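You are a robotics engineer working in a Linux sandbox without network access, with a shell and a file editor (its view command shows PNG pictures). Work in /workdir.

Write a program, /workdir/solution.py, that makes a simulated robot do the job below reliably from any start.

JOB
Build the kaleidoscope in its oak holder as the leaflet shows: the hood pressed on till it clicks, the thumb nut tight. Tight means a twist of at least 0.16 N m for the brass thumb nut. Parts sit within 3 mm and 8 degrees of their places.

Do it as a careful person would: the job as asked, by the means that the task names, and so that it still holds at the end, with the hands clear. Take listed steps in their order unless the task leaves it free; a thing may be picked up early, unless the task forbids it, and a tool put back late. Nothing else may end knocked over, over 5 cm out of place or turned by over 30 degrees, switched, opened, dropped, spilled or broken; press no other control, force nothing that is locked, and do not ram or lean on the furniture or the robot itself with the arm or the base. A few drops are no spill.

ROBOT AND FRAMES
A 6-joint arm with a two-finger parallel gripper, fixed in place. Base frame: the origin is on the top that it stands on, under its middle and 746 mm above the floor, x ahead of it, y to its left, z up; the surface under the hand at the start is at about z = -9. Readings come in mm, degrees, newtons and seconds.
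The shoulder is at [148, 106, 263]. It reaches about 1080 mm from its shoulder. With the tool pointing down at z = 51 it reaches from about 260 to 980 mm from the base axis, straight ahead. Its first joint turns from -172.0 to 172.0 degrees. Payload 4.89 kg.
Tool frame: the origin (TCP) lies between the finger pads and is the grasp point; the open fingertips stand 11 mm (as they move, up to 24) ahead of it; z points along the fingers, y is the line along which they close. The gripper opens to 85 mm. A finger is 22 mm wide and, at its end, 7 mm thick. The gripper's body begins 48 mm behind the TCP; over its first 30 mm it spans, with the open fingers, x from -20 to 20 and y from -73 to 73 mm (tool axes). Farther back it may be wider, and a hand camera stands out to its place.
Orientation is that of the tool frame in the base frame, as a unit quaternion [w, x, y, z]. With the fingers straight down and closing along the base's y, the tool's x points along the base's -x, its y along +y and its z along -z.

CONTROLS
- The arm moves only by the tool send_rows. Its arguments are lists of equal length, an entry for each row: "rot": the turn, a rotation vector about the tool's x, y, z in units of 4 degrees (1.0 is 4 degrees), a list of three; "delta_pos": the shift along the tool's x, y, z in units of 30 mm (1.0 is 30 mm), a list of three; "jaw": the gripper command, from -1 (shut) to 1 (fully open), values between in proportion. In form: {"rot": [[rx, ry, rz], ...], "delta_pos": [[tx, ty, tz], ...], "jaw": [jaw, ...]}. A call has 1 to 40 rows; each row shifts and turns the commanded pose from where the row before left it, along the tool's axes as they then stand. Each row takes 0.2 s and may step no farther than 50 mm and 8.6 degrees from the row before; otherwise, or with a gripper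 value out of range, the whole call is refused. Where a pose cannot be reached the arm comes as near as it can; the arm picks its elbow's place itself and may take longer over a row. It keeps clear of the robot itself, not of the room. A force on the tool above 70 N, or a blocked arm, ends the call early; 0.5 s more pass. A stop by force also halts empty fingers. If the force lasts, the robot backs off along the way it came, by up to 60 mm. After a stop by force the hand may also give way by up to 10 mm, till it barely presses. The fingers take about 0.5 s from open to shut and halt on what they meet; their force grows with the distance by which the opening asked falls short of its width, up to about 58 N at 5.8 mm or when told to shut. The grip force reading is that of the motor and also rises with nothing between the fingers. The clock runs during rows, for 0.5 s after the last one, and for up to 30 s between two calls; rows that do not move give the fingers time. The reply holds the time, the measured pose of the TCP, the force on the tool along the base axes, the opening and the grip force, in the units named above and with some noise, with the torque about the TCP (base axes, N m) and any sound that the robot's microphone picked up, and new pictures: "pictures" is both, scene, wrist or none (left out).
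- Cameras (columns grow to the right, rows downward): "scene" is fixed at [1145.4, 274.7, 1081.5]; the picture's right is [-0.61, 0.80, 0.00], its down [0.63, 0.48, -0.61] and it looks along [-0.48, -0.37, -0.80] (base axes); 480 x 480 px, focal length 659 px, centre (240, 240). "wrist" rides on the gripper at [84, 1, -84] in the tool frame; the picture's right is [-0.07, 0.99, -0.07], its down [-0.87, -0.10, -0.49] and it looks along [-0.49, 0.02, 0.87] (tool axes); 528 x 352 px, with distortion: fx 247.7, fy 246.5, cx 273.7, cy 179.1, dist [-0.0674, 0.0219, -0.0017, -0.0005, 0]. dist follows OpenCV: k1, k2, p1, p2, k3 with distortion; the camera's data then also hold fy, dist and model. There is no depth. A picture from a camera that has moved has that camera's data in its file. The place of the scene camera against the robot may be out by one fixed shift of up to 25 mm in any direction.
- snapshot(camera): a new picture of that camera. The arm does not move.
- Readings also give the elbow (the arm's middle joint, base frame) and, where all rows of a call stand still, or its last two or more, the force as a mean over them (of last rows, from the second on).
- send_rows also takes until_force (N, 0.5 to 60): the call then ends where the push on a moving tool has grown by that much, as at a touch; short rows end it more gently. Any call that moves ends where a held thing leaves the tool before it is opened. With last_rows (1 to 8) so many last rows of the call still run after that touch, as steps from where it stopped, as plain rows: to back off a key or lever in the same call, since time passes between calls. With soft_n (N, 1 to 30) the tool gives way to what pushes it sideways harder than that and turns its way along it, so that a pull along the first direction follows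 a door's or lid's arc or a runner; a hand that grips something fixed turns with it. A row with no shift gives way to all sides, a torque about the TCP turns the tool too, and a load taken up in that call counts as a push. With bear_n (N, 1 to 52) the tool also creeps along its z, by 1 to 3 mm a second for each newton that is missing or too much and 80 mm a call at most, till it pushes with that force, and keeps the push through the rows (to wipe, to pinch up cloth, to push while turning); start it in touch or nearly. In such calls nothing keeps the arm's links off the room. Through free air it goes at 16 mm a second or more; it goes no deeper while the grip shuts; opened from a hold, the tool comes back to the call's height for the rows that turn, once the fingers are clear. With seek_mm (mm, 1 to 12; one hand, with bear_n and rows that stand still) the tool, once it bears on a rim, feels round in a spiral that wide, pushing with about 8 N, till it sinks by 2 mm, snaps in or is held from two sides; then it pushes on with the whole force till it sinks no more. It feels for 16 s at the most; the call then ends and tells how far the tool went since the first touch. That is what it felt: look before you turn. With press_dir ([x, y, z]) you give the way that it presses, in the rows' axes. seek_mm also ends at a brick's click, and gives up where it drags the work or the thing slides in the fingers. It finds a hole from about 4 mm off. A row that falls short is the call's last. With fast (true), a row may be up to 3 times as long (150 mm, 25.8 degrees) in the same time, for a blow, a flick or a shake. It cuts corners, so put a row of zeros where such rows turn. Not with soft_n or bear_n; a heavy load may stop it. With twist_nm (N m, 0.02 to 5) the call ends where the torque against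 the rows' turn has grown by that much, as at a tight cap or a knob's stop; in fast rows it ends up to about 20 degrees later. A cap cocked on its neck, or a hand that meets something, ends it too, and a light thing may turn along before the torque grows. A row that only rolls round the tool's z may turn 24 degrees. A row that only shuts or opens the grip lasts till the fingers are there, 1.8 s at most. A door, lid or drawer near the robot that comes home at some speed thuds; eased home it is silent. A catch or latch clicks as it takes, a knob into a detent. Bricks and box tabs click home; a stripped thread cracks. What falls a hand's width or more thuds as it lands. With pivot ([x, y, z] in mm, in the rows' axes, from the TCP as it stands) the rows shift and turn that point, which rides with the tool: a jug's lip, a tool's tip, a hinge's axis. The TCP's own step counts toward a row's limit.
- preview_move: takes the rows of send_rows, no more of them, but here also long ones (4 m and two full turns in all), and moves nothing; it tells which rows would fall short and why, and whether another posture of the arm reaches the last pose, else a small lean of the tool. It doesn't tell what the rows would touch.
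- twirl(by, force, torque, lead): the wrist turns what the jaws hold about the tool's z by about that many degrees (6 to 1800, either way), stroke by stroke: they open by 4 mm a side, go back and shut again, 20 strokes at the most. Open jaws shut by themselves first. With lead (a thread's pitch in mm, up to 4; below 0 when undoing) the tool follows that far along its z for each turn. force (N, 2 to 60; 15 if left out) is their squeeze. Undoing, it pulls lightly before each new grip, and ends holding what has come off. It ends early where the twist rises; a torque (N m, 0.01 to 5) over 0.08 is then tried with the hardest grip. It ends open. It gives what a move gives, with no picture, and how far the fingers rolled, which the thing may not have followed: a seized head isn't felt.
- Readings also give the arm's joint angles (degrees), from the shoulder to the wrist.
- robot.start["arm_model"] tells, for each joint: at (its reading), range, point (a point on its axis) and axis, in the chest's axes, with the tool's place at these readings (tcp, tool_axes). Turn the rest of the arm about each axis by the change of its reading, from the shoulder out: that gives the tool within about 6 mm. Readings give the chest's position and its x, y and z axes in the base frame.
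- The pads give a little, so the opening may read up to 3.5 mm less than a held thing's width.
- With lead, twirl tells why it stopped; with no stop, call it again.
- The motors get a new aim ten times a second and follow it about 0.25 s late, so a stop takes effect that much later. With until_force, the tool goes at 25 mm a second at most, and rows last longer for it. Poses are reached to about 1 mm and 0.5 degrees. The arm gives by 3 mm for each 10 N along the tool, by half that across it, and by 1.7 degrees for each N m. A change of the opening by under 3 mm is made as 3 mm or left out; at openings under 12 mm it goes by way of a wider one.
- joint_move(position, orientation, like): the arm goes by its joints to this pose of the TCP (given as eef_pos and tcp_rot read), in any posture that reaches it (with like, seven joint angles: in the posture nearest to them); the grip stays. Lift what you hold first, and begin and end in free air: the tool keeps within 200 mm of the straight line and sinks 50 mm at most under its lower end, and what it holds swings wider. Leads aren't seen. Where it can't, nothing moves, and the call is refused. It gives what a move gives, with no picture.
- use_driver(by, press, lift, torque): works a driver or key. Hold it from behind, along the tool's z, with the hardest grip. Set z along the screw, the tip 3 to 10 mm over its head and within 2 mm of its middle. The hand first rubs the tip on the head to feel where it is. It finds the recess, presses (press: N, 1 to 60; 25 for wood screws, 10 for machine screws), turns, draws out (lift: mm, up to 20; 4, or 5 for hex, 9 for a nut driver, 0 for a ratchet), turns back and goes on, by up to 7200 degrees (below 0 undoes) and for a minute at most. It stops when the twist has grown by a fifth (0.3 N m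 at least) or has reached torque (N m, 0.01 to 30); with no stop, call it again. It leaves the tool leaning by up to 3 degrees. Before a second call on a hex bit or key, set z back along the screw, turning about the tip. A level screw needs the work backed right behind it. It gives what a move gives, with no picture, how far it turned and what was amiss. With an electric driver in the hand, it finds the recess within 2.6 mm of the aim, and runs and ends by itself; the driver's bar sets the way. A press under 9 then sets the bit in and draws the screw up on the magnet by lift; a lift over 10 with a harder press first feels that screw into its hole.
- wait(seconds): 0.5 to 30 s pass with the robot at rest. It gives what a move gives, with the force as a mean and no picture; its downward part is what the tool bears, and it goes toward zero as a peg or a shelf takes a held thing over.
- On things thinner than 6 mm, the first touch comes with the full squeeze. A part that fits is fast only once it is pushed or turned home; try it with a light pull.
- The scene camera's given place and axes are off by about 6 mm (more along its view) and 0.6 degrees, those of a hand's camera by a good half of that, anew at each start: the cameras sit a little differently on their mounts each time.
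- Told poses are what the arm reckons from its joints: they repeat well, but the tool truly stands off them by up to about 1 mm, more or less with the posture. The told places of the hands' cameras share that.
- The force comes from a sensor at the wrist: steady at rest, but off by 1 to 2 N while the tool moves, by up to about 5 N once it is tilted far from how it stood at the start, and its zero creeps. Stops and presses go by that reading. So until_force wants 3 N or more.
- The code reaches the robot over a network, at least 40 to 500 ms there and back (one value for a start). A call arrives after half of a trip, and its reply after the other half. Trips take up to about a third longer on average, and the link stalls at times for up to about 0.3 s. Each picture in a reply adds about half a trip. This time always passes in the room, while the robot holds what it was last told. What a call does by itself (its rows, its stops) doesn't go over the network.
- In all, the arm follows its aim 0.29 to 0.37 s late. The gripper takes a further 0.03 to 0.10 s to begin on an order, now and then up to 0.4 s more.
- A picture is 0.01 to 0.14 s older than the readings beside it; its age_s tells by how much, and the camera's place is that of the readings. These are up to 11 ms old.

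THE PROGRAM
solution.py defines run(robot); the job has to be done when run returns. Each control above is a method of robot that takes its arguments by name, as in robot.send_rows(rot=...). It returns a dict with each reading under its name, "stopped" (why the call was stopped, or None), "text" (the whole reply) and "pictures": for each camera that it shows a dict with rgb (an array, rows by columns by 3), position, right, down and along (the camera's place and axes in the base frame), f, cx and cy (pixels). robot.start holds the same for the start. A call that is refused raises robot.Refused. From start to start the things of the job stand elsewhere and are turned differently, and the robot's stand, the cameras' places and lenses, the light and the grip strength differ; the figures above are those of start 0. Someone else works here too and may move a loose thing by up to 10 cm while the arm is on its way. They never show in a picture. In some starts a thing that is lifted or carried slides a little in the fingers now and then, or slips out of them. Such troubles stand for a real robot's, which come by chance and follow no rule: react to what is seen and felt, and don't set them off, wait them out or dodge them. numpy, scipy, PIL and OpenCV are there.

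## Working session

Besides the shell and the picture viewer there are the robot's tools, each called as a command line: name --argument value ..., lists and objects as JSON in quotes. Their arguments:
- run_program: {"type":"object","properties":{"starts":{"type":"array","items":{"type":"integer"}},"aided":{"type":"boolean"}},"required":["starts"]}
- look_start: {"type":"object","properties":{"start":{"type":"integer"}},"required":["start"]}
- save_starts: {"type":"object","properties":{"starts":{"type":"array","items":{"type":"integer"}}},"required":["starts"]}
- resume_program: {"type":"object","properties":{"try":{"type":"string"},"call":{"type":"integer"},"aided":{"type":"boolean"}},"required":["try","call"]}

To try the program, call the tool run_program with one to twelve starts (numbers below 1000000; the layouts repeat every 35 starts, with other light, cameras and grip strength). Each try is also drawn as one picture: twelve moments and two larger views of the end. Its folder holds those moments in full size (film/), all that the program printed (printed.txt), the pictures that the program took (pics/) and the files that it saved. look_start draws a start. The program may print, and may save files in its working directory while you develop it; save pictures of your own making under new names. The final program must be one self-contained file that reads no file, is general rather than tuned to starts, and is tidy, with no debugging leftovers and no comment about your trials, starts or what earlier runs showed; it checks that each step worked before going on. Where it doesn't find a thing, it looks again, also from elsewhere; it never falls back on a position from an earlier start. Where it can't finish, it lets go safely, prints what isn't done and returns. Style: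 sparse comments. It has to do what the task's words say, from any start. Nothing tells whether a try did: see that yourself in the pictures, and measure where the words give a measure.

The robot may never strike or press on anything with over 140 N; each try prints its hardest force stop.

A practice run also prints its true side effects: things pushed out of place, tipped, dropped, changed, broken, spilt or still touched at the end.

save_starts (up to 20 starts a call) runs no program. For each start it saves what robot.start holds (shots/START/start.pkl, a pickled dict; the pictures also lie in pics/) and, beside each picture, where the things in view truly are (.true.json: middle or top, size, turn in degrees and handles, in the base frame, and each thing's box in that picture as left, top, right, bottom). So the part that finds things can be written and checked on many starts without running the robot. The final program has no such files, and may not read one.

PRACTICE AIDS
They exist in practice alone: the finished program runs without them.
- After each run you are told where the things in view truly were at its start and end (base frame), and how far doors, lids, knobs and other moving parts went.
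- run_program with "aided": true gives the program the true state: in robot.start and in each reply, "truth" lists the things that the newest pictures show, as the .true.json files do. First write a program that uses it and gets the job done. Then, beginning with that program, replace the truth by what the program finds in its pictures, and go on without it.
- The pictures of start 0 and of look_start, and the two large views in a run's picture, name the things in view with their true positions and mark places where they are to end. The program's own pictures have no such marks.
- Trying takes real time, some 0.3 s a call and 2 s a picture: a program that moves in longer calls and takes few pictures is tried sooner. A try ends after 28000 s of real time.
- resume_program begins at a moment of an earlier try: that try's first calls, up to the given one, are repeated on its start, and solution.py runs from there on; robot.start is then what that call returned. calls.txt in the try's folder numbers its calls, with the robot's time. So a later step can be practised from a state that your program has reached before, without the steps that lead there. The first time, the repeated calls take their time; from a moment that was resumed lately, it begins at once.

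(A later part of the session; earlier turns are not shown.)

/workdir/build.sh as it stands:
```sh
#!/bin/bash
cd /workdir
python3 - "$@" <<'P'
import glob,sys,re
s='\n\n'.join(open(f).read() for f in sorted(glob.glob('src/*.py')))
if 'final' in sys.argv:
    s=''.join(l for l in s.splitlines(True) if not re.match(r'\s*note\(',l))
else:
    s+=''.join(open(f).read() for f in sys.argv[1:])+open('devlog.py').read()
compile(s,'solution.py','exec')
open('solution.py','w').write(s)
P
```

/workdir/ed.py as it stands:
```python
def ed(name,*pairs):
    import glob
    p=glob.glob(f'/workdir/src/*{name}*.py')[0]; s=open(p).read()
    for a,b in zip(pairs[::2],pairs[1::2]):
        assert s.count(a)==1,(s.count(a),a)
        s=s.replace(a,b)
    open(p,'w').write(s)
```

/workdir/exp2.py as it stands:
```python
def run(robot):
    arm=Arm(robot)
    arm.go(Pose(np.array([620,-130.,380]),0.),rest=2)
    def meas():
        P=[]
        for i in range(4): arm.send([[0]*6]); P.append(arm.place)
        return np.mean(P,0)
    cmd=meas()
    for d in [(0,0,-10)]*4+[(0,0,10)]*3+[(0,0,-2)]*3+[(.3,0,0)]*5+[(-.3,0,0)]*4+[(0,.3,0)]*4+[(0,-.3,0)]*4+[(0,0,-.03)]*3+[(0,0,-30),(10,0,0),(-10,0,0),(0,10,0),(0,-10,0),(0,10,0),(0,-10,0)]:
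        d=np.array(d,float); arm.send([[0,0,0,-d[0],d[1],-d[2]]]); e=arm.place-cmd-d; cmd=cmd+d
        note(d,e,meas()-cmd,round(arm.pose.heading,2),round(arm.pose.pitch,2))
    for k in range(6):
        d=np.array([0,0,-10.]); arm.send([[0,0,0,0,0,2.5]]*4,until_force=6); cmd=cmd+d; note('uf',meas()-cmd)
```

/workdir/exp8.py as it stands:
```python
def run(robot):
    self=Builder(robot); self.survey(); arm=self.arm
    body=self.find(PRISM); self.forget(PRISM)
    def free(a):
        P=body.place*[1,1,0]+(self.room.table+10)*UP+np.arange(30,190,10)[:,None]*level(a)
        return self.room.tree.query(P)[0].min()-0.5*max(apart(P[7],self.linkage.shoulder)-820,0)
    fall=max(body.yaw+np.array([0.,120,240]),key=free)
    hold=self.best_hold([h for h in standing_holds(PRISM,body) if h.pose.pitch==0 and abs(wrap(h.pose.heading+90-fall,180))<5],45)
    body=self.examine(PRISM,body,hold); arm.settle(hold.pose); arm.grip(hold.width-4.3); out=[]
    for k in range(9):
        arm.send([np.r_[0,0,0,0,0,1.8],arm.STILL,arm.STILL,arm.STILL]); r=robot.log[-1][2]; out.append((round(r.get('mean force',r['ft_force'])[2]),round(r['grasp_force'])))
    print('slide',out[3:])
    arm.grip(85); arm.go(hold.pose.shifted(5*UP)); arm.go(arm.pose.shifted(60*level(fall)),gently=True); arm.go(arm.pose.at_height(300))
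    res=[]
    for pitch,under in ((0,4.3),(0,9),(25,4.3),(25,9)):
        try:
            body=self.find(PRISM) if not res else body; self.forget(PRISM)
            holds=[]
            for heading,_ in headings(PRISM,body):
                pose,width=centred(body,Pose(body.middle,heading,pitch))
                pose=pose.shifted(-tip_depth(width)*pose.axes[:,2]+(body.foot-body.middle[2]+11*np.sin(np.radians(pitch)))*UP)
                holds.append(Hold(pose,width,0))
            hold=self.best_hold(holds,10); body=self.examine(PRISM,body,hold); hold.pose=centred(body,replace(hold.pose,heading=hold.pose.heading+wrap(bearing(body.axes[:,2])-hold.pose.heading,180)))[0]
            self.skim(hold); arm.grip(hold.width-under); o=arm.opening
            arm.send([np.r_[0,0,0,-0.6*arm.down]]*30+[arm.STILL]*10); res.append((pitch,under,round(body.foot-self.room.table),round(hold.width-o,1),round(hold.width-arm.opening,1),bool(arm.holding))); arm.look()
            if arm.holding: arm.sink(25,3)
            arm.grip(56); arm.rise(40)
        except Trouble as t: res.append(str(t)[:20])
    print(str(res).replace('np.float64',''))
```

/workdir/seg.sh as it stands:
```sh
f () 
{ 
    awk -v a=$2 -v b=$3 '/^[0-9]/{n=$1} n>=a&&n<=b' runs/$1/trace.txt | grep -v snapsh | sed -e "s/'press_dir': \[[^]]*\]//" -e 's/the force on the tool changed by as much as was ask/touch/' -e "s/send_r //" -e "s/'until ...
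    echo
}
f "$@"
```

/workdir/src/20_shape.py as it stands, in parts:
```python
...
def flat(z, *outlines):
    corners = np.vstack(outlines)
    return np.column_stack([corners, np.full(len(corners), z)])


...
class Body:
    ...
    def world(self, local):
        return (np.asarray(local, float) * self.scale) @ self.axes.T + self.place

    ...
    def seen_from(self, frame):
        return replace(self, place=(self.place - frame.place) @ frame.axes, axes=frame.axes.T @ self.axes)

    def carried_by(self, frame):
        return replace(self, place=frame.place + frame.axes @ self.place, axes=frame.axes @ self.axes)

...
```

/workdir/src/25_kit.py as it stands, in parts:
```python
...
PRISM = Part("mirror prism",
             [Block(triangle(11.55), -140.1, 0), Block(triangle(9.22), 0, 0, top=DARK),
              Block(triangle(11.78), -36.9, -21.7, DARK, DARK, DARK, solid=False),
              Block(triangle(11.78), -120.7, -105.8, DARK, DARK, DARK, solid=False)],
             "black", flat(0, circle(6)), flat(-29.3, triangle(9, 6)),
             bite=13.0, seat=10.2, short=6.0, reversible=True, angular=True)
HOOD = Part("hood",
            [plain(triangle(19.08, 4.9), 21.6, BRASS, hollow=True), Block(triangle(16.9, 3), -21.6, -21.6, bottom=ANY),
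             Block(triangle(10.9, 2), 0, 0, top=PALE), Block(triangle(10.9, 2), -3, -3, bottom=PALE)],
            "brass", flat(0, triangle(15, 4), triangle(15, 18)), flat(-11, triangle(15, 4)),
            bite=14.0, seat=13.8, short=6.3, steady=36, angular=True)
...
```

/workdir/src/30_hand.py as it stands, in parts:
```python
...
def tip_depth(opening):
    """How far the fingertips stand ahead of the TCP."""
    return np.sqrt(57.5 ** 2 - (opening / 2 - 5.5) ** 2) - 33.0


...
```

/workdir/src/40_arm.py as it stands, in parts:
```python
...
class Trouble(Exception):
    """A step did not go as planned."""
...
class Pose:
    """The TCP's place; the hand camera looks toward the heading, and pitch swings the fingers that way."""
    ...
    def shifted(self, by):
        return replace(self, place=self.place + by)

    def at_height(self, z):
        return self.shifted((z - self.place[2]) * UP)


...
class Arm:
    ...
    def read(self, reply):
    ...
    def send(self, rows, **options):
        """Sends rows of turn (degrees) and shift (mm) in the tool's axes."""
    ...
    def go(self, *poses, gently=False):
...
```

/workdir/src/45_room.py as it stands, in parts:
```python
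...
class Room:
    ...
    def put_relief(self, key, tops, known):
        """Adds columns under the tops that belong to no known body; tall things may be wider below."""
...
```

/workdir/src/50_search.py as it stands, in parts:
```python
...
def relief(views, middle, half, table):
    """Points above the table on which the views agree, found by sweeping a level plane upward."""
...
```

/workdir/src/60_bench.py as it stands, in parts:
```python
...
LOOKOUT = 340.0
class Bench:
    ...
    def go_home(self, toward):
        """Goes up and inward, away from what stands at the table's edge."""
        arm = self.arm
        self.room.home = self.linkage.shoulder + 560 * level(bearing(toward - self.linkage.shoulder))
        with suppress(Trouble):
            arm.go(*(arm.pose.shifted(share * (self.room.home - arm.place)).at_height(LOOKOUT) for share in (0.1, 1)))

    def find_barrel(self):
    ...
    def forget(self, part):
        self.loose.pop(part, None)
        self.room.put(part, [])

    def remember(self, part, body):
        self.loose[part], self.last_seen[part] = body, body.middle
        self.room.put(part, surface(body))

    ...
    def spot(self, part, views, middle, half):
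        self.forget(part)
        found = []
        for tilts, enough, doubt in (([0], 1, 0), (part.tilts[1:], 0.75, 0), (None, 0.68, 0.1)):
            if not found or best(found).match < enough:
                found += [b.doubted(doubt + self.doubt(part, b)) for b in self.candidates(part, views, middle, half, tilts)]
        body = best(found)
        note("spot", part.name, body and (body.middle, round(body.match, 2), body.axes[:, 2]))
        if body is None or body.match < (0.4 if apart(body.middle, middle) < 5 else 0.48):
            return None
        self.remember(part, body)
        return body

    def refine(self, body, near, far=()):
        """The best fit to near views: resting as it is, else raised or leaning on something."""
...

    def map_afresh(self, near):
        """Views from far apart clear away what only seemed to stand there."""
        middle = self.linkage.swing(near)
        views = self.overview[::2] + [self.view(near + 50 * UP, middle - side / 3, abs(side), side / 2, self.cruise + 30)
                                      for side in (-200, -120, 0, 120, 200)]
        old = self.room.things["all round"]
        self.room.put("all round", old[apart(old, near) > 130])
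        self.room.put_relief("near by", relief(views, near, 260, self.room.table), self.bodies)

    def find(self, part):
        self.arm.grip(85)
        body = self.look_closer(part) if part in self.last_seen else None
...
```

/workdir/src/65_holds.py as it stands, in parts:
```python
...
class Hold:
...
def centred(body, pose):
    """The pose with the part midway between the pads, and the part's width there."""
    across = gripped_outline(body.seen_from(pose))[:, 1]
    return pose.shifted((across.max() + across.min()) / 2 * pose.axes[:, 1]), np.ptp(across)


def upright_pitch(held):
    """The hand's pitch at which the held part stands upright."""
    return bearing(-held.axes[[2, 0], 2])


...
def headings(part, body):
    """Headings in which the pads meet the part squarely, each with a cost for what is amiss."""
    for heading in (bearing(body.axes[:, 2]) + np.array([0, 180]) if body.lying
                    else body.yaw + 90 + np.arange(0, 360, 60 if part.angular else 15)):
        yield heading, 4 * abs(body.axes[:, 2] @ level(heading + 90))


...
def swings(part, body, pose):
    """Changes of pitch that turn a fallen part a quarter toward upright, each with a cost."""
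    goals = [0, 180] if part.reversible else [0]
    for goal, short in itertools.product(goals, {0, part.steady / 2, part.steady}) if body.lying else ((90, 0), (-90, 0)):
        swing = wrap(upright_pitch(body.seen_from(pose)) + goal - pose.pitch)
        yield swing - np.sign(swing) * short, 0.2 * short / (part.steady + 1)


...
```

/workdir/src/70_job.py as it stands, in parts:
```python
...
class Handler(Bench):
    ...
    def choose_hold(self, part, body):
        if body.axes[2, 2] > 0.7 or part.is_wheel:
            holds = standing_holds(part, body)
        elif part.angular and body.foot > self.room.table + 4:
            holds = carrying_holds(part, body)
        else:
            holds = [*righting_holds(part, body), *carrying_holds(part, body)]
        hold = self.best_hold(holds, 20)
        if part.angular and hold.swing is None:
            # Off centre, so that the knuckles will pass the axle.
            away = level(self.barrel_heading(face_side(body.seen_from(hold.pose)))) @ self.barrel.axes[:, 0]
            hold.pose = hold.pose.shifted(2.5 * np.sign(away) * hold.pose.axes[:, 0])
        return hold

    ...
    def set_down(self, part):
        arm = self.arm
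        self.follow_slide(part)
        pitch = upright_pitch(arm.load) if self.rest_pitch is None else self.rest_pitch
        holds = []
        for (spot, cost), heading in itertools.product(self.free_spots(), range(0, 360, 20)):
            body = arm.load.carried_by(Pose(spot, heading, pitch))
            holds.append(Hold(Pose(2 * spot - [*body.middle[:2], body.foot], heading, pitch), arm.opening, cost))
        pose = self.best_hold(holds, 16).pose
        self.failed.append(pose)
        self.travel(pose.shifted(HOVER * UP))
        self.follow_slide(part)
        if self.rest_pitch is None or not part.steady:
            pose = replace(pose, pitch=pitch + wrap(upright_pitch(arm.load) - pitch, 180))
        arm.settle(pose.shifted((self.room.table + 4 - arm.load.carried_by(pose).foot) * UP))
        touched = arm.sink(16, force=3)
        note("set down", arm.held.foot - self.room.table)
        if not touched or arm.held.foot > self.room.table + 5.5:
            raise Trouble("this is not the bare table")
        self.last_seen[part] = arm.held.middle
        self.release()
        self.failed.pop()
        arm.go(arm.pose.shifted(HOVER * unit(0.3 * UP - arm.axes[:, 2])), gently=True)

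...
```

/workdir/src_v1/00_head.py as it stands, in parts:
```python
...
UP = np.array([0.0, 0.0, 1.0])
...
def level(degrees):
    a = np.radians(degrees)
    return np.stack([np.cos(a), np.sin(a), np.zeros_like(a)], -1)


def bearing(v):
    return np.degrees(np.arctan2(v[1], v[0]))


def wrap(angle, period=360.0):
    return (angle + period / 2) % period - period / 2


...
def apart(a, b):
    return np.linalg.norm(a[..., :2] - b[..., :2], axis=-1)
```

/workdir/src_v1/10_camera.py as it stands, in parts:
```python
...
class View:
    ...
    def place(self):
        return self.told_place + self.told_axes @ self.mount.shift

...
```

run_program --starts '[11,126,105,106,107,108,15,110]' --aided true

```text
start 11: the program ran to its end; ended at 305 s after 130 calls; force stops 0; side effects: none; picture: runs/029_start11/film.png
truly, at the start (base frame, mm): mirror prism middle [445.0, -268.0, 59.0], turned -167.0 degrees; long brass sleeve middle [751.0, -302.0, 7.0], turned -157.0 degrees; blue glass wheel middle [446.0, -179.0, 0.0], turned 168.0 degrees; black spacer middle [596.0, -388.0, -4.0], turned -168.0 degrees; red glass wheel middle [359.0, -361.0, 0.0], turned -143.0 degrees; brass end hood middle [791.0, -100.0, 2.0], turned -144.0 degrees; brass thumb nut middle [557.0, -206.0, -1.0], turned -168.0 degrees; kaleidoscope barrel middle [584.0, -280.0, 101.0], turned 178.0 degrees; purple glass petal middle [295.0, -282.0, 0.0], turned 172.0 degrees; pink glass lozenge middle [225.0, -277.0, 1.0], turned -155.0 degrees; orange glass petal middle [287.0, -138.0, 0.0], turned 154.0 degrees; pink glass lozenge middle [269.0, -417.0, 1.0], turned 151.0 degrees; teal glass lozenge middle [218.0, -177.0, 1.0], turned 159.0 degrees; kaleidoscope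 leaflet middle [541.0, -545.0, 110.0], turned 175.0 degrees; yellow glass petal middle [172.0, -391.0, 0.0], turned 169.0 degrees; grinder coolant bottle middle [710.0, -193.0, 57.0], turned -137.0 degrees
truly, at the end (base frame, mm): mirror prism middle [448.0, -260.0, 59.0], turned -154.0 degrees; long brass sleeve middle [751.0, -302.0, 7.0], turned -157.0 degrees; blue glass wheel middle [446.0, -179.0, 0.0], turned 168.0 degrees; black spacer middle [596.0, -388.0, -4.0], turned -168.0 degrees; red glass wheel middle [359.0, -361.0, 0.0], turned -143.0 degrees; brass end hood middle [791.0, -100.0, 2.0], turned -144.0 degrees; brass thumb nut middle [557.0, -206.0, -1.0], turned -168.0 degrees; kaleidoscope barrel middle [584.0, -279.0, 101.0], turned 178.0 degrees; purple glass petal middle [295.0, -282.0, 0.0], turned 172.0 degrees; orange glass petal middle [287.0, -138.0, 0.0], turned 154.0 degrees; pink glass lozenge middle [225.0, -277.0, 1.0], turned -155.0 degrees; grinder coolant bottle middle [710.0, -193.0, 57.0], turned -137.0 degrees; pink glass lozenge middle [269.0, -417.0, 1.0], turned 151.0 degrees; copper patina bottle middle [651.0, -69.0, 57.0], turned -87.0 degrees; kaleidoscope leaflet middle [541.0, -545.0, 110.0], turned 175.0 degrees; teal glass lozenge middle [218.0, -177.0, 1.0], turned 159.0 degrees
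slide [(18, 35), (23, 35), (28, 35), (32, 35), (35, 35), (35, 36)]
['stopped in row 6: th', 'stopped in row 6: th', 'stopped in row 11: t', 'the mirror prism is ']

start 126: the program crashed; ended at 9 s after 12 calls; force stops 0; side effects: none; picture: runs/029_start126/film.png
truly, at the start (base frame, mm): mirror prism middle [236.0, -844.0, 59.0], turned 105.0 degrees; long brass sleeve middle [328.0, -901.0, 13.0], turned -32.0 degrees; blue glass wheel middle [209.0, -510.0, 7.0], turned -135.0 degrees; black spacer middle [467.0, -804.0, 3.0], turned 60.0 degrees; red glass wheel middle [364.0, -598.0, 7.0], turned -77.0 degrees; brass end hood middle [134.0, -686.0, 9.0], turned -119.0 degrees; brass thumb nut middle [204.0, -776.0, 6.0], turned -56.0 degrees; kaleidoscope leaflet middle [-8.0, -826.0, 118.0], turned 130.0 degrees; pink glass lozenge middle [-71.0, -559.0, 9.0], turned 79.0 degrees; rose window leaflet middle [-360.0, -464.0, 118.0], turned 132.0 degrees; yellow glass petal middle [-138.0, -457.0, 9.0], turned 147.0 degrees
truly, at the end (base frame, mm): mirror prism middle [236.0, -844.0, 59.0], turned 105.0 degrees; long brass sleeve middle [328.0, -901.0, 13.0], turned -32.0 degrees; blue glass wheel middle [209.0, -510.0, 7.0], turned -135.0 degrees; black spacer middle [467.0, -804.0, 3.0], turned 60.0 degrees; red glass wheel middle [364.0, -598.0, 7.0], turned -77.0 degrees; brass end hood middle [134.0, -686.0, 9.0], turned -119.0 degrees; brass thumb nut middle [204.0, -776.0, 6.0], turned -56.0 degrees; kaleidoscope leaflet middle [-8.0, -826.0, 118.0], turned 130.0 degrees; pink glass lozenge middle [-71.0, -559.0, 9.0], turned 79.0 degrees; yellow glass petal middle [-138.0, -457.0, 9.0], turned 147.0 degrees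; rose window leaflet middle [-360.0, -464.0, 118.0], turned 132.0 degrees
solution.py:21: RuntimeWarning: invalid value encountered in divide
  return v / np.linalg.norm(v, axis=-1, keepdims=True)
Traceback (most recent call last):
  File "solution.py", line 1781, in run
    try: _run(L)
         ~~~~^^^
  File "solution.py", line 1732, in run
    self=Builder(robot); self.survey(); arm=self.arm
                         ~~~~~~~~~~~^^
  File "solution.py", line 1082, in survey
    views = self.find_barrel()
  File "solution.py", line 1060, in find_barrel
    self.calibrate(views)
    ~~~~~~~~~~~~~~^^^^^^^
  File "solution.py", line 1040, in calibrate
    calibrate(views, self.arm.mount)
    ~~~~~~~~~^^^^^^^^^^^^^^^^^^^^^^^
  File "solution.py", line 208, in calibrate
    note("calibrate", keep.sum(), mount.error, np.sqrt(np.mean(misses(mount.error) ** 2)))
                                                               ~~~~~~^^^^^^^^^^^^^
  File "solution.py", line 194, in misses
    points = meeting_points(places, unit(np.einsum("nij,nj->ni", axes, seen[keep])), groups)
  File "solution.py", line 151, in meeting_points
    a = np.zeros((groups.max() + 1, 3, 3)) + 1e-9 * np.eye(3)
                  ~~~~~~~~~~^^
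ValueError: zero-size array to reduction operation maximum which has no identity

start 105: the program ran to its end; ended at 270 s after 128 calls; force stops 0; side effects: none; picture: runs/029_start105/film.png
truly, at the start (base frame, mm): mirror prism middle [631.0, -427.0, 60.0], turned -113.0 degrees; long brass sleeve middle [578.0, -185.0, 7.0], turned 113.0 degrees; blue glass wheel middle [351.0, -199.0, -1.0], turned -76.0 degrees; black spacer middle [707.0, -430.0, -4.0], turned -122.0 degrees; red glass wheel middle [417.0, -434.0, -1.0], turned 66.0 degrees; brass end hood middle [779.0, -156.0, 2.0], turned 125.0 degrees; brass thumb nut middle [623.0, -180.0, -2.0], turned -103.0 degrees; kaleidoscope barrel middle [506.0, -302.0, 103.0], turned 176.0 degrees; water cup middle [487.0, -106.0, 49.0], turned 158.0 degrees
truly, at the end (base frame, mm): mirror prism middle [730.0, -461.0, 9.0], turned -104.0 degrees; long brass sleeve middle [578.0, -185.0, 7.0], turned 113.0 degrees; blue glass wheel middle [351.0, -199.0, -1.0], turned -76.0 degrees; black spacer middle [737.0, -408.0, -4.0], turned -77.0 degrees; red glass wheel middle [417.0, -434.0, -1.0], turned 66.0 degrees; brass end hood middle [779.0, -156.0, 2.0], turned 125.0 degrees; brass thumb nut middle [623.0, -180.0, -2.0], turned -103.0 degrees; kaleidoscope barrel middle [506.0, -302.0, 103.0], turned 176.0 degrees; kaleidoscope leaflet middle [481.0, -615.0, 123.0], turned 177.0 degrees; water cup middle [487.0, -106.0, 49.0], turned 158.0 degrees
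slide [(14, 22), (19, 22), (22, 22), (24, 22), (25, 22), (25, 22)]
['stopped in row 7: th', 'the mirror prism is ', 'the mirror prism is ', 'the mirror prism is ']

start 106: the program ran to its end; ended at 225 s after 115 calls; force stops 0; side effects: the hand isn't clear of scope prism; picture: runs/029_start106/film.png
truly, at the start (base frame, mm): mirror prism middle [764.0, -259.0, 75.0], turned 77.0 degrees; long brass sleeve middle [759.0, -308.0, 17.0], turned 55.0 degrees; blue glass wheel middle [583.0, -165.0, 9.0], turned -77.0 degrees; black spacer middle [764.0, -380.0, 5.0], turned 31.0 degrees; red glass wheel middle [522.0, -379.0, 9.0], turned 10.0 degrees; brass end hood middle [771.0, -136.0, 11.0], turned 92.0 degrees; brass thumb nut middle [909.0, -384.0, 8.0], turned 50.0 degrees; copper patina bottle middle [366.0, -262.0, 74.0], turned 147.0 degrees; kaleidoscope barrel middle [644.0, -324.0, 120.0], turned 174.0 degrees; orange glass petal middle [324.0, -178.0, 11.0], turned 157.0 degrees; purple glass petal middle [298.0, -340.0, 11.0], turned 152.0 degrees; pink glass lozenge middle [223.0, -275.0, 10.0], turned 162.0 degrees; teal glass lozenge middle [240.0, -155.0, 10.0], turned 176.0 degrees; pink glass lozenge middle [280.0, -447.0, 10.0], turned 119.0 degrees; yellow glass petal middle [198.0, -406.0, 11.0], turned 175.0 degrees; kaleidoscope leaflet middle [595.0, -614.0, 128.0], turned 174.0 degrees
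truly, at the end (base frame, mm): mirror prism middle [768.0, -259.0, 74.0], turned 80.0 degrees; long brass sleeve middle [759.0, -308.0, 17.0], turned 55.0 degrees; blue glass wheel middle [583.0, -165.0, 9.0], turned -77.0 degrees; black spacer middle [764.0, -380.0, 5.0], turned 31.0 degrees; red glass wheel middle [522.0, -379.0, 9.0], turned 10.0 degrees; brass end hood middle [771.0, -136.0, 11.0], turned 92.0 degrees; brass thumb nut middle [909.0, -384.0, 8.0], turned 50.0 degrees; kaleidoscope barrel middle [644.0, -324.0, 120.0], turned 174.0 degrees; grinder coolant bottle middle [936.0, -128.0, 74.0], turned 67.0 degrees; water cup middle [1102.0, -379.0, 57.0], turned -70.0 degrees; kaleidoscope leaflet middle [595.0, -614.0, 128.0], turned 174.0 degrees; copper patina bottle middle [366.0, -262.0, 74.0], turned 147.0 degrees; orange glass petal middle [324.0, -178.0, 11.0], turned 157.0 degrees
slide [(14, 20), (18, 21), (22, 20), (24, 20), (27, 20), (31, 20)]
['there is no room for', 'there is no room for', 'stopped in row 9: th', 'stopped in row 9: th']

start 107: the program ran to its end; ended at 255 s after 131 calls; force stops 0; side effects: the hand isn't clear of scope prism; picture: runs/029_start107/film.png
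truly, at the start (base frame, mm): mirror prism middle [832.0, -239.0, 63.0], turned 58.0 degrees; long brass sleeve middle [601.0, -318.0, 8.0], turned -104.0 degrees; blue glass wheel middle [452.0, -161.0, 1.0], turned -113.0 degrees; black spacer middle [776.0, -288.0, -3.0], turned 49.0 degrees; red glass wheel middle [491.0, -347.0, 1.0], turned 115.0 degrees; brass end hood middle [598.0, -90.0, 3.0], turned -7.0 degrees; brass thumb nut middle [771.0, -387.0, 0.0], turned 144.0 degrees; kaleidoscope barrel middle [584.0, -252.0, 107.0], turned -178.0 degrees; kaleidoscope leaflet middle [593.0, -529.0, 132.0], turned -178.0 degrees; copper patina bottle middle [732.0, -167.0, 67.0], turned -163.0 degrees; pink glass lozenge middle [276.0, -403.0, 2.0], turned 139.0 degrees; purple glass petal middle [255.0, -314.0, 2.0], turned -125.0 degrees; orange glass petal middle [276.0, -215.0, 2.0], turned -128.0 degrees
truly, at the end (base frame, mm): mirror prism middle [835.0, -241.0, 63.0], turned 56.0 degrees; long brass sleeve middle [601.0, -318.0, 8.0], turned -104.0 degrees; blue glass wheel middle [452.0, -161.0, 1.0], turned -113.0 degrees; black spacer middle [776.0, -288.0, -3.0], turned 49.0 degrees; red glass wheel middle [491.0, -347.0, 1.0], turned 115.0 degrees; brass end hood middle [598.0, -90.0, 3.0], turned -7.0 degrees; copper patina bottle middle [732.0, -167.0, 67.0], turned -163.0 degrees; grinder coolant bottle middle [926.0, -369.0, 67.0], turned 165.0 degrees; kaleidoscope barrel middle [584.0, -252.0, 107.0], turned -178.0 degrees; kaleidoscope leaflet middle [593.0, -529.0, 132.0], turned -178.0 degrees
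slide [(13, 42), (16, 42), (20, 42), (22, 42), (26, 42), (29, 42)]
['stopped in row 7: th', 'stopped in row 7: th', 'stopped in row 7: th', 'stopped in row 6: th']

start 108: the program ran to its end; ended at 314 s after 131 calls; force stops 0; side effects: scope prism is still touched; picture: runs/029_start108/film.png
truly, at the start (base frame, mm): mirror prism middle [659.0, -89.0, 64.0], turned -127.0 degrees; long brass sleeve middle [931.0, -227.0, 12.0], turned 13.0 degrees; blue glass wheel middle [474.0, -233.0, 4.0], turned 11.0 degrees; black spacer middle [543.0, -287.0, 1.0], turned -69.0 degrees; red glass wheel middle [470.0, -83.0, 4.0], turned -75.0 degrees; brass end hood middle [801.0, -122.0, 7.0], turned 36.0 degrees; brass thumb nut middle [708.0, -271.0, 3.0], turned 19.0 degrees; yellow glass petal middle [279.0, -368.0, 6.0], turned -135.0 degrees; pink glass lozenge middle [390.0, -356.0, 6.0], turned 147.0 degrees; rose window leaflet middle [144.0, -546.0, 133.0], turned -174.0 degrees; pink glass lozenge middle [299.0, -249.0, 6.0], turned -143.0 degrees; water cup middle [415.0, -550.0, 50.0], turned 101.0 degrees; purple glass petal middle [392.0, -193.0, 6.0], turned -172.0 degrees; rose frame middle [114.0, -270.0, 7.0], turned -174.0 degrees; teal glass lozenge middle [278.0, -107.0, 6.0], turned 156.0 degrees
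truly, at the end (base frame, mm): mirror prism middle [669.0, -93.0, 64.0], turned -123.0 degrees; long brass sleeve middle [931.0, -227.0, 12.0], turned 13.0 degrees; blue glass wheel middle [474.0, -233.0, 4.0], turned 11.0 degrees; black spacer middle [543.0, -287.0, 1.0], turned -69.0 degrees; red glass wheel middle [470.0, -83.0, 4.0], turned -75.0 degrees; brass end hood middle [801.0, -122.0, 7.0], turned 36.0 degrees; brass thumb nut middle [708.0, -271.0, 3.0], turned 19.0 degrees; kaleidoscope barrel middle [653.0, -188.0, 104.0], turned -174.0 degrees; purple glass petal middle [392.0, -193.0, 6.0], turned -172.0 degrees; orange glass petal middle [365.0, -90.0, 6.0], turned 179.0 degrees; kaleidoscope leaflet middle [708.0, -464.0, 133.0], turned -167.0 degrees; teal glass lozenge middle [278.0, -107.0, 6.0], turned 156.0 degrees
slide [(16, 38), (20, 38), (24, 38), (27, 38), (31, 39), (35, 38)]
['stopped in row 8: th', 'stopped in row 8: th', 'stopped in row 8: th', 'stopped in row 8: th']

start 15: the program ran to its end; ended at 314 s after 131 calls; force stops 0; side effects: scope prism is still touched; picture: runs/029_start15/film.png
truly, at the start (base frame, mm): mirror prism middle [386.0, -767.0, 63.0], turned -17.0 degrees; long brass sleeve middle [267.0, -792.0, 9.0], turned -85.0 degrees; blue glass wheel middle [229.0, -433.0, 2.0], turned 61.0 degrees; black spacer middle [488.0, -486.0, -2.0], turned -52.0 degrees; red glass wheel middle [80.0, -603.0, 2.0], turned -42.0 degrees; brass end hood middle [450.0, -611.0, 4.0], turned -77.0 degrees; brass thumb nut middle [516.0, -700.0, 1.0], turned -77.0 degrees; pink glass lozenge middle [-2.0, -559.0, 4.0], turned -172.0 degrees; purple glass petal middle [30.0, -476.0, 5.0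], turned 99.0 degrees; yellow glass petal middle [-114.0, -440.0, 5.0], turned 132.0 degrees; pink glass lozenge middle [-64.0, -373.0, 4.0], turned 178.0 degrees; kaleidoscope leaflet middle [65.0, -884.0, 122.0], turned 141.0 degrees; teal glass lozenge middle [-4.0, -331.0, 4.0], turned 162.0 degrees; kaleidoscope barrel middle [300.0, -654.0, 105.0], turned 141.0 degrees
truly, at the end (base frame, mm): mirror prism middle [388.0, -770.0, 63.0], turned -17.0 degrees; blue glass wheel middle [229.0, -433.0, 2.0], turned 61.0 degrees; black spacer middle [488.0, -486.0, -2.0], turned -52.0 degrees; red glass wheel middle [80.0, -603.0, 2.0], turned -42.0 degrees; brass end hood middle [450.0, -611.0, 4.0], turned -77.0 degrees; brass thumb nut middle [516.0, -700.0, 1.0], turned -77.0 degrees; kaleidoscope barrel middle [300.0, -654.0, 105.0], turned 141.0 degrees; kaleidoscope leaflet middle [65.0, -884.0, 122.0], turned 141.0 degrees; pink glass lozenge middle [-2.0, -559.0, 4.0], turned -172.0 degrees
slide [(14, 51), (17, 51), (21, 51), (25, 51), (28, 51), (30, 51)]
['stopped in row 7: th', 'stopped in row 7: th', 'stopped in row 9: th', 'stopped in row 9: th']

start 110: the program ran to its end; ended at 266 s after 128 calls; force stops 0; side effects: scope prism is still touched; picture: runs/029_start110/film.png
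truly, at the start (base frame, mm): mirror prism middle [478.0, -436.0, 63.0], turned 109.0 degrees; long brass sleeve middle [666.0, -329.0, 9.0], turned -146.0 degrees; blue glass wheel middle [375.0, -233.0, 1.0], turned 115.0 degrees; black spacer middle [483.0, -400.0, -2.0], turned 81.0 degrees; red glass wheel middle [330.0, -370.0, 1.0], turned 78.0 degrees; brass end hood middle [634.0, -243.0, 4.0], turned 30.0 degrees; brass thumb nut middle [708.0, -433.0, 0.0], turned 118.0 degrees; kaleidoscope barrel middle [535.0, -303.0, 106.0], turned 176.0 degrees; orange glass petal middle [229.0, -202.0, 4.0], turned -158.0 degrees; purple glass petal middle [265.0, -264.0, 4.0], turned 144.0 degrees; teal glass lozenge middle [181.0, -143.0, 3.0], turned 163.0 degrees
truly, at the end (base frame, mm): mirror prism middle [481.0, -447.0, 154.0], turned 79.0 degrees; long brass sleeve middle [666.0, -329.0, 9.0], turned -146.0 degrees; blue glass wheel middle [375.0, -233.0, 1.0], turned 115.0 degrees; black spacer middle [483.0, -400.0, -2.0], turned 81.0 degrees; red glass wheel middle [330.0, -370.0, 1.0], turned 78.0 degrees; brass end hood middle [634.0, -243.0, 4.0], turned 30.0 degrees; brass thumb nut middle [708.0, -433.0, 0.0], turned 118.0 degrees; kaleidoscope barrel middle [535.0, -303.0, 106.0], turned 176.0 degrees; kaleidoscope leaflet middle [499.0, -613.0, 141.0], turned 177.0 degrees; pink glass lozenge middle [226.0, -409.0, 3.0], turned -170.0 degrees; purple glass petal middle [265.0, -264.0, 4.0], turned 144.0 degrees; orange glass petal middle [229.0, -202.0, 4.0], turned -158.0 degrees; yellow glass petal middle [114.0, -401.0, 4.0], turned -167.0 degrees; pink glass lozenge middle [125.0, -301.0, 3.0], turned 166.0 degrees; grinder coolant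 bottle middle [828.0, -299.0, 66.0], turned 5.0 degrees; teal glass lozenge middle [181.0, -143.0, 3.0], turned 163.0 degrees
slide [(16, 18), (20, 19), (24, 19), (24, 19), (24, 18), (24, 18)]
['stopped in row 7: th', 'the mirror prism is ', 'the mirror prism is ', 'the mirror prism is ']
```

```bash
cd /workdir; python3 - <<'P'
import pickle, numpy as np
L=pickle.load(open('runs/029_start126/log.pkl','rb'))
for i,(n,kw,r) in enumerate(L):
    if n=='send_rows' and i>1:
        print(i,n,{k:(v if k not in('rot','delta_pos','jaw') else np.round(v[:4],2).tolist()) for k,v in kw.items() if k!='rot'})
        print(r['time_s'],r['eef_pos'],r['ft_force'],r['wrist_torque'],r['joint angles'],r['stopped'])
P
./seg.sh 029_start15 0 4 130; ./seg.sh 029_start105 100 112 140
```

```text
3 send_rows {'delta_pos': [[0.0, 0.0, 0.0], [-0.61, 0.36, -0.64], [-0.61, 0.36, -0.64], [-0.99, 0.58, 0.0]], 'jaw': [1.0, 1.0, 1.0, 1.0]}
3.2 [-149.8, -746.7, 320.5] [-0.8, -0.5, -0.2] [0.06, -0.11, -0.03] [-115.6, 40.0, 0.0, 53.9, 93.9, 90.0, -115.7] None
4 send_rows {'delta_pos': [[0.0, 0.0, 0.0], [-0.96, 0.56, -0.05], [-0.96, 0.56, -0.05], [-0.96, 0.56, -0.05]], 'jaw': [1.0, 1.0, 1.0, 1.0]}
4.4 [-150.0, -746.8, 320.4] [-0.9, -0.4, -0.2] [0.03, -0.13, -0.02] [-115.6, 40.0, 0.0, 53.8, 93.9, 90.0, -115.7] None
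5 send_rows {'delta_pos': [[0.0, 0.0, 0.0], [-0.96, 0.56, -0.05], [-0.96, 0.56, -0.05], [-0.96, 0.56, -0.05]], 'jaw': [1.0, 1.0, 1.0, 1.0]}
5.6 [-150.0, -746.8, 320.4] [-1.0, -0.6, -0.3] [0.06, -0.14, -0.03] [-115.6, 40.0, 0.0, 53.8, 93.9, 90.0, -115.7] None
1 3  1.4 [-25.8, -573.1, 342.4] F [0.1, 0.2, -0.3] T [-0.02, 0.02, 0.0] o 85.2 0.0  
3 11  5.2 [278.0, -516.5, 339.7] F [-0.4, -0.2, -0.3] T [0.01, -0.07, 0.01] o 85.2 0.1  
4 29  12.0 [320.8, -636.4, 291.2] F [-0.4, 0.2, 0.5] T [-0.04, -0.04, -0.01] o 85.2 0.0  

100 3  196.1 [689.7, -494.2, 339.8] F [0.0, -0.4, 0.1] T [0.07, 0.02, -0.02] o 56.4 0.1  
101 11  199.1 [640.8, -427.0, 244.7] F [0.2, 0.3, 0.3] T [-0.02, 0.03, 0.0] o 56.4 0.0  
102 7 {7} 203.6 [640.9, -427.1, 167.0] F [0.7, 0.1, 0.5] T [0.01, 0.1, -0.01] o 56.4 0.0  
104 6 {7} 207.6 [676.1, -475.8, 176.3] F [0.4, 0.4, -0.2] T [-0.04, 0.07, -0.02] o 56.4 0.0  
106 6 {7} 211.5 [642.2, -426.7, 166.8] F [0.8, 0.0, 0.0] T [0.0, 0.12, 0.01] o 56.4 0.1  
# close 2 [-0.2   0.64  0.15] [0. 0. 1.] 0.2 0.94
107 10 {7} 216.9 [640.9, -432.1, 83.8] F [0.6, 0.3, 1.0] T [-0.01, 0.05, -0.02] o 57.6 2.2 stopped in row 7: touche 
# pose 0.99 (array([ 641., -426.,   15.]), -53, 0, None, 0)
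108 3  218.3 [641.2, -431.1, 84.2] F [0.4, 0.3, 0.6] T [-0.07, 0.07, -0.01] o 57.1 1.7  
109 12  221.6 [640.2, -427.3, 244.7] F [0.7, 0.1, -0.2] T [-0.01, 0.09, -0.02] o 56.4 0.1  
110 7 {7} 226.1 [641.2, -425.9, 167.0] F [-0.1, 0.0, 0.6] T [-0.01, 0.0, -0.02] o 56.4 0.0  
112 6 {7} 230.0 [676.9, -474.7, 177.5] F [0.0, 0.2, -0.1] T [-0.04, 0.03, -0.02] o 56.4 0.1  
```

```bash
cd /workdir && python3 - <<'P'
from ed import ed
ed('bench','''        """Goes up and inward, away from what stands at the table's edge."""
        arm = self.arm
        self.room.home = self.linkage.shoulder + 560 * level(bearing(toward - self.linkage.shoulder))
        with suppress(Trouble):
            arm.go(*(arm.pose.shifted(share * (self.room.home - arm.place)).at_height(LOOKOUT) for share in (0.1, 1)))
''','''        """Swings about the first joint toward the work, up and away from the stand's pole and the wall."""
        arm, shoulder = self.arm, self.linkage.shoulder
        start, reach = bearing(arm.place - shoulder), apart(arm.place, shoulder)
        swing = wrap(bearing(toward - shoulder) - start)
        way = [shoulder + (reach + share ** 2 * (560 - reach)) * level(start + share * swing) for share in (0.12, 0.5, 1)]
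        self.room.home = way[-1]
        with suppress(Trouble):
            arm.go(*(replace(arm.pose, place=place).at_height(LOOKOUT) for place in way))
''')
ed('head','return v / np.linalg.norm(v, axis=-1, keepdims=True)','return v / (np.linalg.norm(v, axis=-1, keepdims=True) + 1e-15)')
s=open('exp8.py').read()
s=s.replace("arm.go(hold.pose.shifted(5*UP)); arm.go(arm.pose.shifted(60*level(fall)),gently=True)","arm.go(hold.pose.shifted(-16*UP)); arm.send([np.r_[0,0,0,4*level(fall)@arm.axes]]*17)")
s=s.replace("for k in range(9):","for k in range(8):").replace("0,0,0,0,0,1.8","0,0,0,0,0,2.5").replace("            holds=[]\n","            holds=[]\n            if not body.lying: raise Trouble('stands')\n")
open('exp8.py','w').write(s)
P
./build.sh exp8.py
```

```text
(no output)
```

run_program --starts '[126,105,107,108,110]' --aided true

```text
start 126: the program ran to its end; ended at 222 s after 110 calls; force stops 0; side effects: none; picture: runs/030_start126/film.png
truly, at the start (base frame, mm): mirror prism middle [236.0, -844.0, 59.0], turned 105.0 degrees; long brass sleeve middle [328.0, -901.0, 13.0], turned -32.0 degrees; blue glass wheel middle [209.0, -510.0, 7.0], turned -135.0 degrees; black spacer middle [467.0, -804.0, 3.0], turned 60.0 degrees; red glass wheel middle [364.0, -598.0, 7.0], turned -77.0 degrees; brass end hood middle [134.0, -686.0, 9.0], turned -119.0 degrees; brass thumb nut middle [204.0, -776.0, 6.0], turned -56.0 degrees; kaleidoscope leaflet middle [-8.0, -826.0, 118.0], turned 130.0 degrees; pink glass lozenge middle [-71.0, -559.0, 9.0], turned 79.0 degrees; rose window leaflet middle [-360.0, -464.0, 118.0], turned 132.0 degrees; yellow glass petal middle [-138.0, -457.0, 9.0], turned 147.0 degrees
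truly, at the end (base frame, mm): mirror prism middle [251.0, -788.0, 10.0], turned 163.0 degrees; long brass sleeve middle [328.0, -901.0, 13.0], turned -32.0 degrees; blue glass wheel middle [209.0, -510.0, 7.0], turned -135.0 degrees; black spacer middle [467.0, -804.0, 3.0], turned 60.0 degrees; red glass wheel middle [364.0, -598.0, 7.0], turned -77.0 degrees; brass end hood middle [134.0, -686.0, 9.0], turned -119.0 degrees; brass thumb nut middle [204.0, -776.0, 6.0], turned -56.0 degrees; kaleidoscope barrel middle [229.0, -678.0, 95.0], turned 132.0 degrees; kaleidoscope leaflet middle [-8.0, -826.0, 118.0], turned 130.0 degrees
slide [(18, 44), (23, 44), (27, 44), (32, 44), (36, 44)]
['there is no room for', 'there is no room for', 'there is no room for', 'there is no room for']

start 105: the program ran to its end; ended at 419 s after 186 calls; force stops 0; side effects: none; picture: runs/030_start105/film.png
truly, at the start (base frame, mm): mirror prism middle [631.0, -427.0, 60.0], turned -113.0 degrees; long brass sleeve middle [578.0, -185.0, 7.0], turned 113.0 degrees; blue glass wheel middle [351.0, -199.0, -1.0], turned -76.0 degrees; black spacer middle [707.0, -430.0, -4.0], turned -122.0 degrees; red glass wheel middle [417.0, -434.0, -1.0], turned 66.0 degrees; brass end hood middle [779.0, -156.0, 2.0], turned 125.0 degrees; brass thumb nut middle [623.0, -180.0, -2.0], turned -103.0 degrees; kaleidoscope barrel middle [506.0, -302.0, 103.0], turned 176.0 degrees; water cup middle [487.0, -106.0, 49.0], turned 158.0 degrees
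truly, at the end (base frame, mm): mirror prism middle [623.0, -343.0, 1.0], turned -174.0 degrees; long brass sleeve middle [578.0, -185.0, 7.0], turned 113.0 degrees; blue glass wheel middle [351.0, -199.0, -1.0], turned -76.0 degrees; black spacer middle [707.0, -430.0, -4.0], turned -122.0 degrees; red glass wheel middle [417.0, -434.0, -1.0], turned 66.0 degrees; brass end hood middle [779.0, -156.0, 2.0], turned 125.0 degrees; brass thumb nut middle [623.0, -180.0, -2.0], turned -103.0 degrees; kaleidoscope barrel middle [506.0, -302.0, 103.0], turned 176.0 degrees; water cup middle [487.0, -106.0, 49.0], turned 158.0 degrees; kaleidoscope leaflet middle [481.0, -615.0, 123.0], turned 177.0 degrees; copper patina bottle middle [712.0, -11.0, 66.0], turned -175.0 degrees; pink glass lozenge middle [205.0, -416.0, 1.0], turned 138.0 degrees; purple glass petal middle [205.0, -304.0, 2.0], turned -157.0 degrees
slide [(20, 22), (25, 22), (25, 22), (25, 22), (25, 22)]
[(0, 4.3, 1, (0.3), (0.3), True), (0, 9, 1, (0.3), (0.3), True), (25, 4.3, 1, (0.3), (0.3), True), (25, 9, 1, (0.3), (0.3), True)]

start 107: the program ran to its end; ended at 265 s after 146 calls; force stops 0; side effects: none; picture: runs/030_start107/film.png
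truly, at the start (base frame, mm): mirror prism middle [832.0, -239.0, 63.0], turned 58.0 degrees; long brass sleeve middle [601.0, -318.0, 8.0], turned -104.0 degrees; blue glass wheel middle [452.0, -161.0, 1.0], turned -113.0 degrees; black spacer middle [776.0, -288.0, -3.0], turned 49.0 degrees; red glass wheel middle [491.0, -347.0, 1.0], turned 115.0 degrees; brass end hood middle [598.0, -90.0, 3.0], turned -7.0 degrees; brass thumb nut middle [771.0, -387.0, 0.0], turned 144.0 degrees; kaleidoscope barrel middle [584.0, -252.0, 107.0], turned -178.0 degrees; kaleidoscope leaflet middle [593.0, -529.0, 132.0], turned -178.0 degrees; copper patina bottle middle [732.0, -167.0, 67.0], turned -163.0 degrees; pink glass lozenge middle [276.0, -403.0, 2.0], turned 139.0 degrees; purple glass petal middle [255.0, -314.0, 2.0], turned -125.0 degrees; orange glass petal middle [276.0, -215.0, 2.0], turned -128.0 degrees
truly, at the end (base frame, mm): mirror prism middle [900.0, -203.0, 2.0], turned 119.0 degrees; blue glass wheel middle [452.0, -161.0, 1.0], turned -113.0 degrees; black spacer middle [776.0, -288.0, -3.0], turned 49.0 degrees; red glass wheel middle [491.0, -347.0, 1.0], turned 115.0 degrees; brass end hood middle [598.0, -90.0, 3.0], turned -7.0 degrees; copper patina bottle middle [732.0, -167.0, 67.0], turned -163.0 degrees; grinder coolant bottle middle [926.0, -369.0, 67.0], turned 165.0 degrees; kaleidoscope barrel middle [584.0, -252.0, 107.0], turned -178.0 degrees; kaleidoscope leaflet middle [593.0, -529.0, 132.0], turned -178.0 degrees
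slide [(19, 43), (24, 43), (28, 43), (32, 42), (35, 38)]
[(0, 4.3, 0, (2.7), (3.4), False), (0, 9, 0, (5.8), (13.5), False), 'there is no room for', 'there is no room for']

start 108: the program ran to its end; ended at 436 s after 186 calls; force stops 0; side effects: none; picture: runs/030_start108/film.png
truly, at the start (base frame, mm): mirror prism middle [659.0, -89.0, 64.0], turned -127.0 degrees; long brass sleeve middle [931.0, -227.0, 12.0], turned 13.0 degrees; blue glass wheel middle [474.0, -233.0, 4.0], turned 11.0 degrees; black spacer middle [543.0, -287.0, 1.0], turned -69.0 degrees; red glass wheel middle [470.0, -83.0, 4.0], turned -75.0 degrees; brass end hood middle [801.0, -122.0, 7.0], turned 36.0 degrees; brass thumb nut middle [708.0, -271.0, 3.0], turned 19.0 degrees; yellow glass petal middle [279.0, -368.0, 6.0], turned -135.0 degrees; pink glass lozenge middle [390.0, -356.0, 6.0], turned 147.0 degrees; rose window leaflet middle [144.0, -546.0, 133.0], turned -174.0 degrees; pink glass lozenge middle [299.0, -249.0, 6.0], turned -143.0 degrees; water cup middle [415.0, -550.0, 50.0], turned 101.0 degrees; purple glass petal middle [392.0, -193.0, 6.0], turned -172.0 degrees; rose frame middle [114.0, -270.0, 7.0], turned -174.0 degrees; teal glass lozenge middle [278.0, -107.0, 6.0], turned 156.0 degrees
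truly, at the end (base frame, mm): mirror prism middle [670.0, -38.0, 6.0], turned 173.0 degrees; long brass sleeve middle [931.0, -227.0, 12.0], turned 13.0 degrees; blue glass wheel middle [474.0, -233.0, 4.0], turned 11.0 degrees; black spacer middle [543.0, -287.0, 1.0], turned -69.0 degrees; red glass wheel middle [470.0, -83.0, 4.0], turned -75.0 degrees; brass end hood middle [801.0, -122.0, 7.0], turned 36.0 degrees; brass thumb nut middle [708.0, -271.0, 3.0], turned 19.0 degrees; kaleidoscope barrel middle [653.0, -188.0, 104.0], turned -174.0 degrees; orange glass petal middle [365.0, -90.0, 6.0], turned 179.0 degrees; purple glass petal middle [392.0, -193.0, 6.0], turned -172.0 degrees; teal glass lozenge middle [278.0, -107.0, 6.0], turned 156.0 degrees; kaleidoscope leaflet middle [708.0, -464.0, 133.0], turned -167.0 degrees; pink glass lozenge middle [299.0, -249.0, 6.0], turned -143.0 degrees
slide [(23, 33), (27, 32), (31, 33), (37, 33), (42, 33)]
[(0, 4.3, 1, (0.0), (0.0), True), (0, 9, 1, (0.4), (0.4), True), (25, 4.3, 1, (0.0), (0.0), True), (25, 9, 1, (0.0), (0.0), True)]

start 110: the program ran to its end; ended at 413 s after 186 calls; force stops 0; side effects: none; picture: runs/030_start110/film.png
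truly, at the start (base frame, mm): mirror prism middle [478.0, -436.0, 63.0], turned 109.0 degrees; long brass sleeve middle [666.0, -329.0, 9.0], turned -146.0 degrees; blue glass wheel middle [375.0, -233.0, 1.0], turned 115.0 degrees; black spacer middle [483.0, -400.0, -2.0], turned 81.0 degrees; red glass wheel middle [330.0, -370.0, 1.0], turned 78.0 degrees; brass end hood middle [634.0, -243.0, 4.0], turned 30.0 degrees; brass thumb nut middle [708.0, -433.0, 0.0], turned 118.0 degrees; kaleidoscope barrel middle [535.0, -303.0, 106.0], turned 176.0 degrees; orange glass petal middle [229.0, -202.0, 4.0], turned -158.0 degrees; purple glass petal middle [265.0, -264.0, 4.0], turned 144.0 degrees; teal glass lozenge middle [181.0, -143.0, 3.0], turned 163.0 degrees
truly, at the end (base frame, mm): mirror prism middle [531.0, -457.0, 3.0], turned 72.0 degrees; long brass sleeve middle [666.0, -329.0, 9.0], turned -146.0 degrees; blue glass wheel middle [375.0, -233.0, 1.0], turned 115.0 degrees; black spacer middle [483.0, -400.0, -2.0], turned 81.0 degrees; red glass wheel middle [330.0, -370.0, 1.0], turned 78.0 degrees; brass end hood middle [634.0, -243.0, 4.0], turned 30.0 degrees; brass thumb nut middle [708.0, -433.0, 0.0], turned 118.0 degrees; kaleidoscope leaflet middle [499.0, -617.0, 141.0], turned 176.0 degrees; kaleidoscope barrel middle [535.0, -303.0, 106.0], turned 176.0 degrees; pink glass lozenge middle [226.0, -409.0, 3.0], turned -170.0 degrees; purple glass petal middle [265.0, -264.0, 4.0], turned 144.0 degrees; grinder coolant bottle middle [828.0, -299.0, 66.0], turned 5.0 degrees; orange glass petal middle [229.0, -202.0, 4.0], turned -158.0 degrees; yellow glass petal middle [114.0, -401.0, 4.0], turned -167.0 degrees; pink glass lozenge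 middle [125.0, -301.0, 3.0], turned 166.0 degrees
slide [(22, 18), (24, 18), (24, 19), (24, 18), (22, 18)]
[(0, 4.3, 0, (0.0), (0.0), True), (0, 9, 1, (0.0), (0.0), True), (25, 4.3, 1, (0.0), (0.0), True), (25, 9, 1, (0.0), (0.0), True)]
```

```bash
cd /workdir && python3 - <<'P'
from ed import ed
open('src/65_holds.py','a').write('''

def edge_holds(part, body):
    """Holds on the two lower edges of a long part, to stand it up or else to take it to a better place."""
    for (heading, _), pitch, offset in itertools.product(headings(part, body), (0, 14, 26, 36, -20, -40), range(-50, 51, 10)):
        section = body.world(flat(offset - part.height / 2, body.blocks[0].outline))
        low = section[:, 2].min()
        pose, width = centred(body, Pose(section.mean(0), heading, pitch).at_height(low + 2))
        pose = pose.shifted(-pose.axes @ [11 * np.sign(pitch), 0, tip_depth(width)])
        cost = 0.003 * abs(pitch) + 0.008 * abs(offset) - 0.15 * np.clip(low - body.foot - 2, 0, 3)
        yield Hold(pose, width, cost + 0.8, 0.0, skims=True)
        for swing, _ in swings(part, body, pose):
            if -95 < pitch + swing < 40 and body.seen_from(pose).carried_by(Pose(0 * UP, 0, pitch + swing)).foot < -60:
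                yield Hold(pose, width, cost, swing, skims=True)
''')
ed('job','''        elif part.angular and body.foot > self.room.table + 4:''','''        elif part is PRISM:
            holds = edge_holds(part, body)
        elif part is HOOD and body.foot > self.room.table + 4:''',
'wrap(upright_pitch(arm.load) - pitch, 180)','wrap(upright_pitch(arm.load) - pitch, 90)',
'''            self.remember(part, body)
            self.map_afresh(body.middle)
            self.forget(part)
''','''            self.map_afresh(part, body)
''')
ed('bench','''    def map_afresh(self, near):
        """Views from far apart clear away what only seemed to stand there."""
        middle = self.linkage.swing(near)
''','''    def map_afresh(self, part, body):
        """Views from far apart clear away what only seemed to stand round the part, or has moved."""
        near, middle = body.middle, self.linkage.swing(body.middle)
''','''        old = self.room.things["all round"]
''','''        neighbours = [other for other, seen in self.loose.items() if apart(seen.middle, near) < 130]
        self.remember(part, body)
        for other in neighbours:
            self.spot(other, views, near, 200)
        old = self.room.things["all round"]
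''','''        self.room.put_relief("near by", relief(views, near, 260, self.room.table), self.bodies)

    def find(''','''        self.room.put_relief("near by", relief(views, near, 260, self.room.table), self.bodies)
        self.forget(part)

    def find(''')
P
python3 mkstate.py 028_start106 79 && echo ok
```

```text
ok
```

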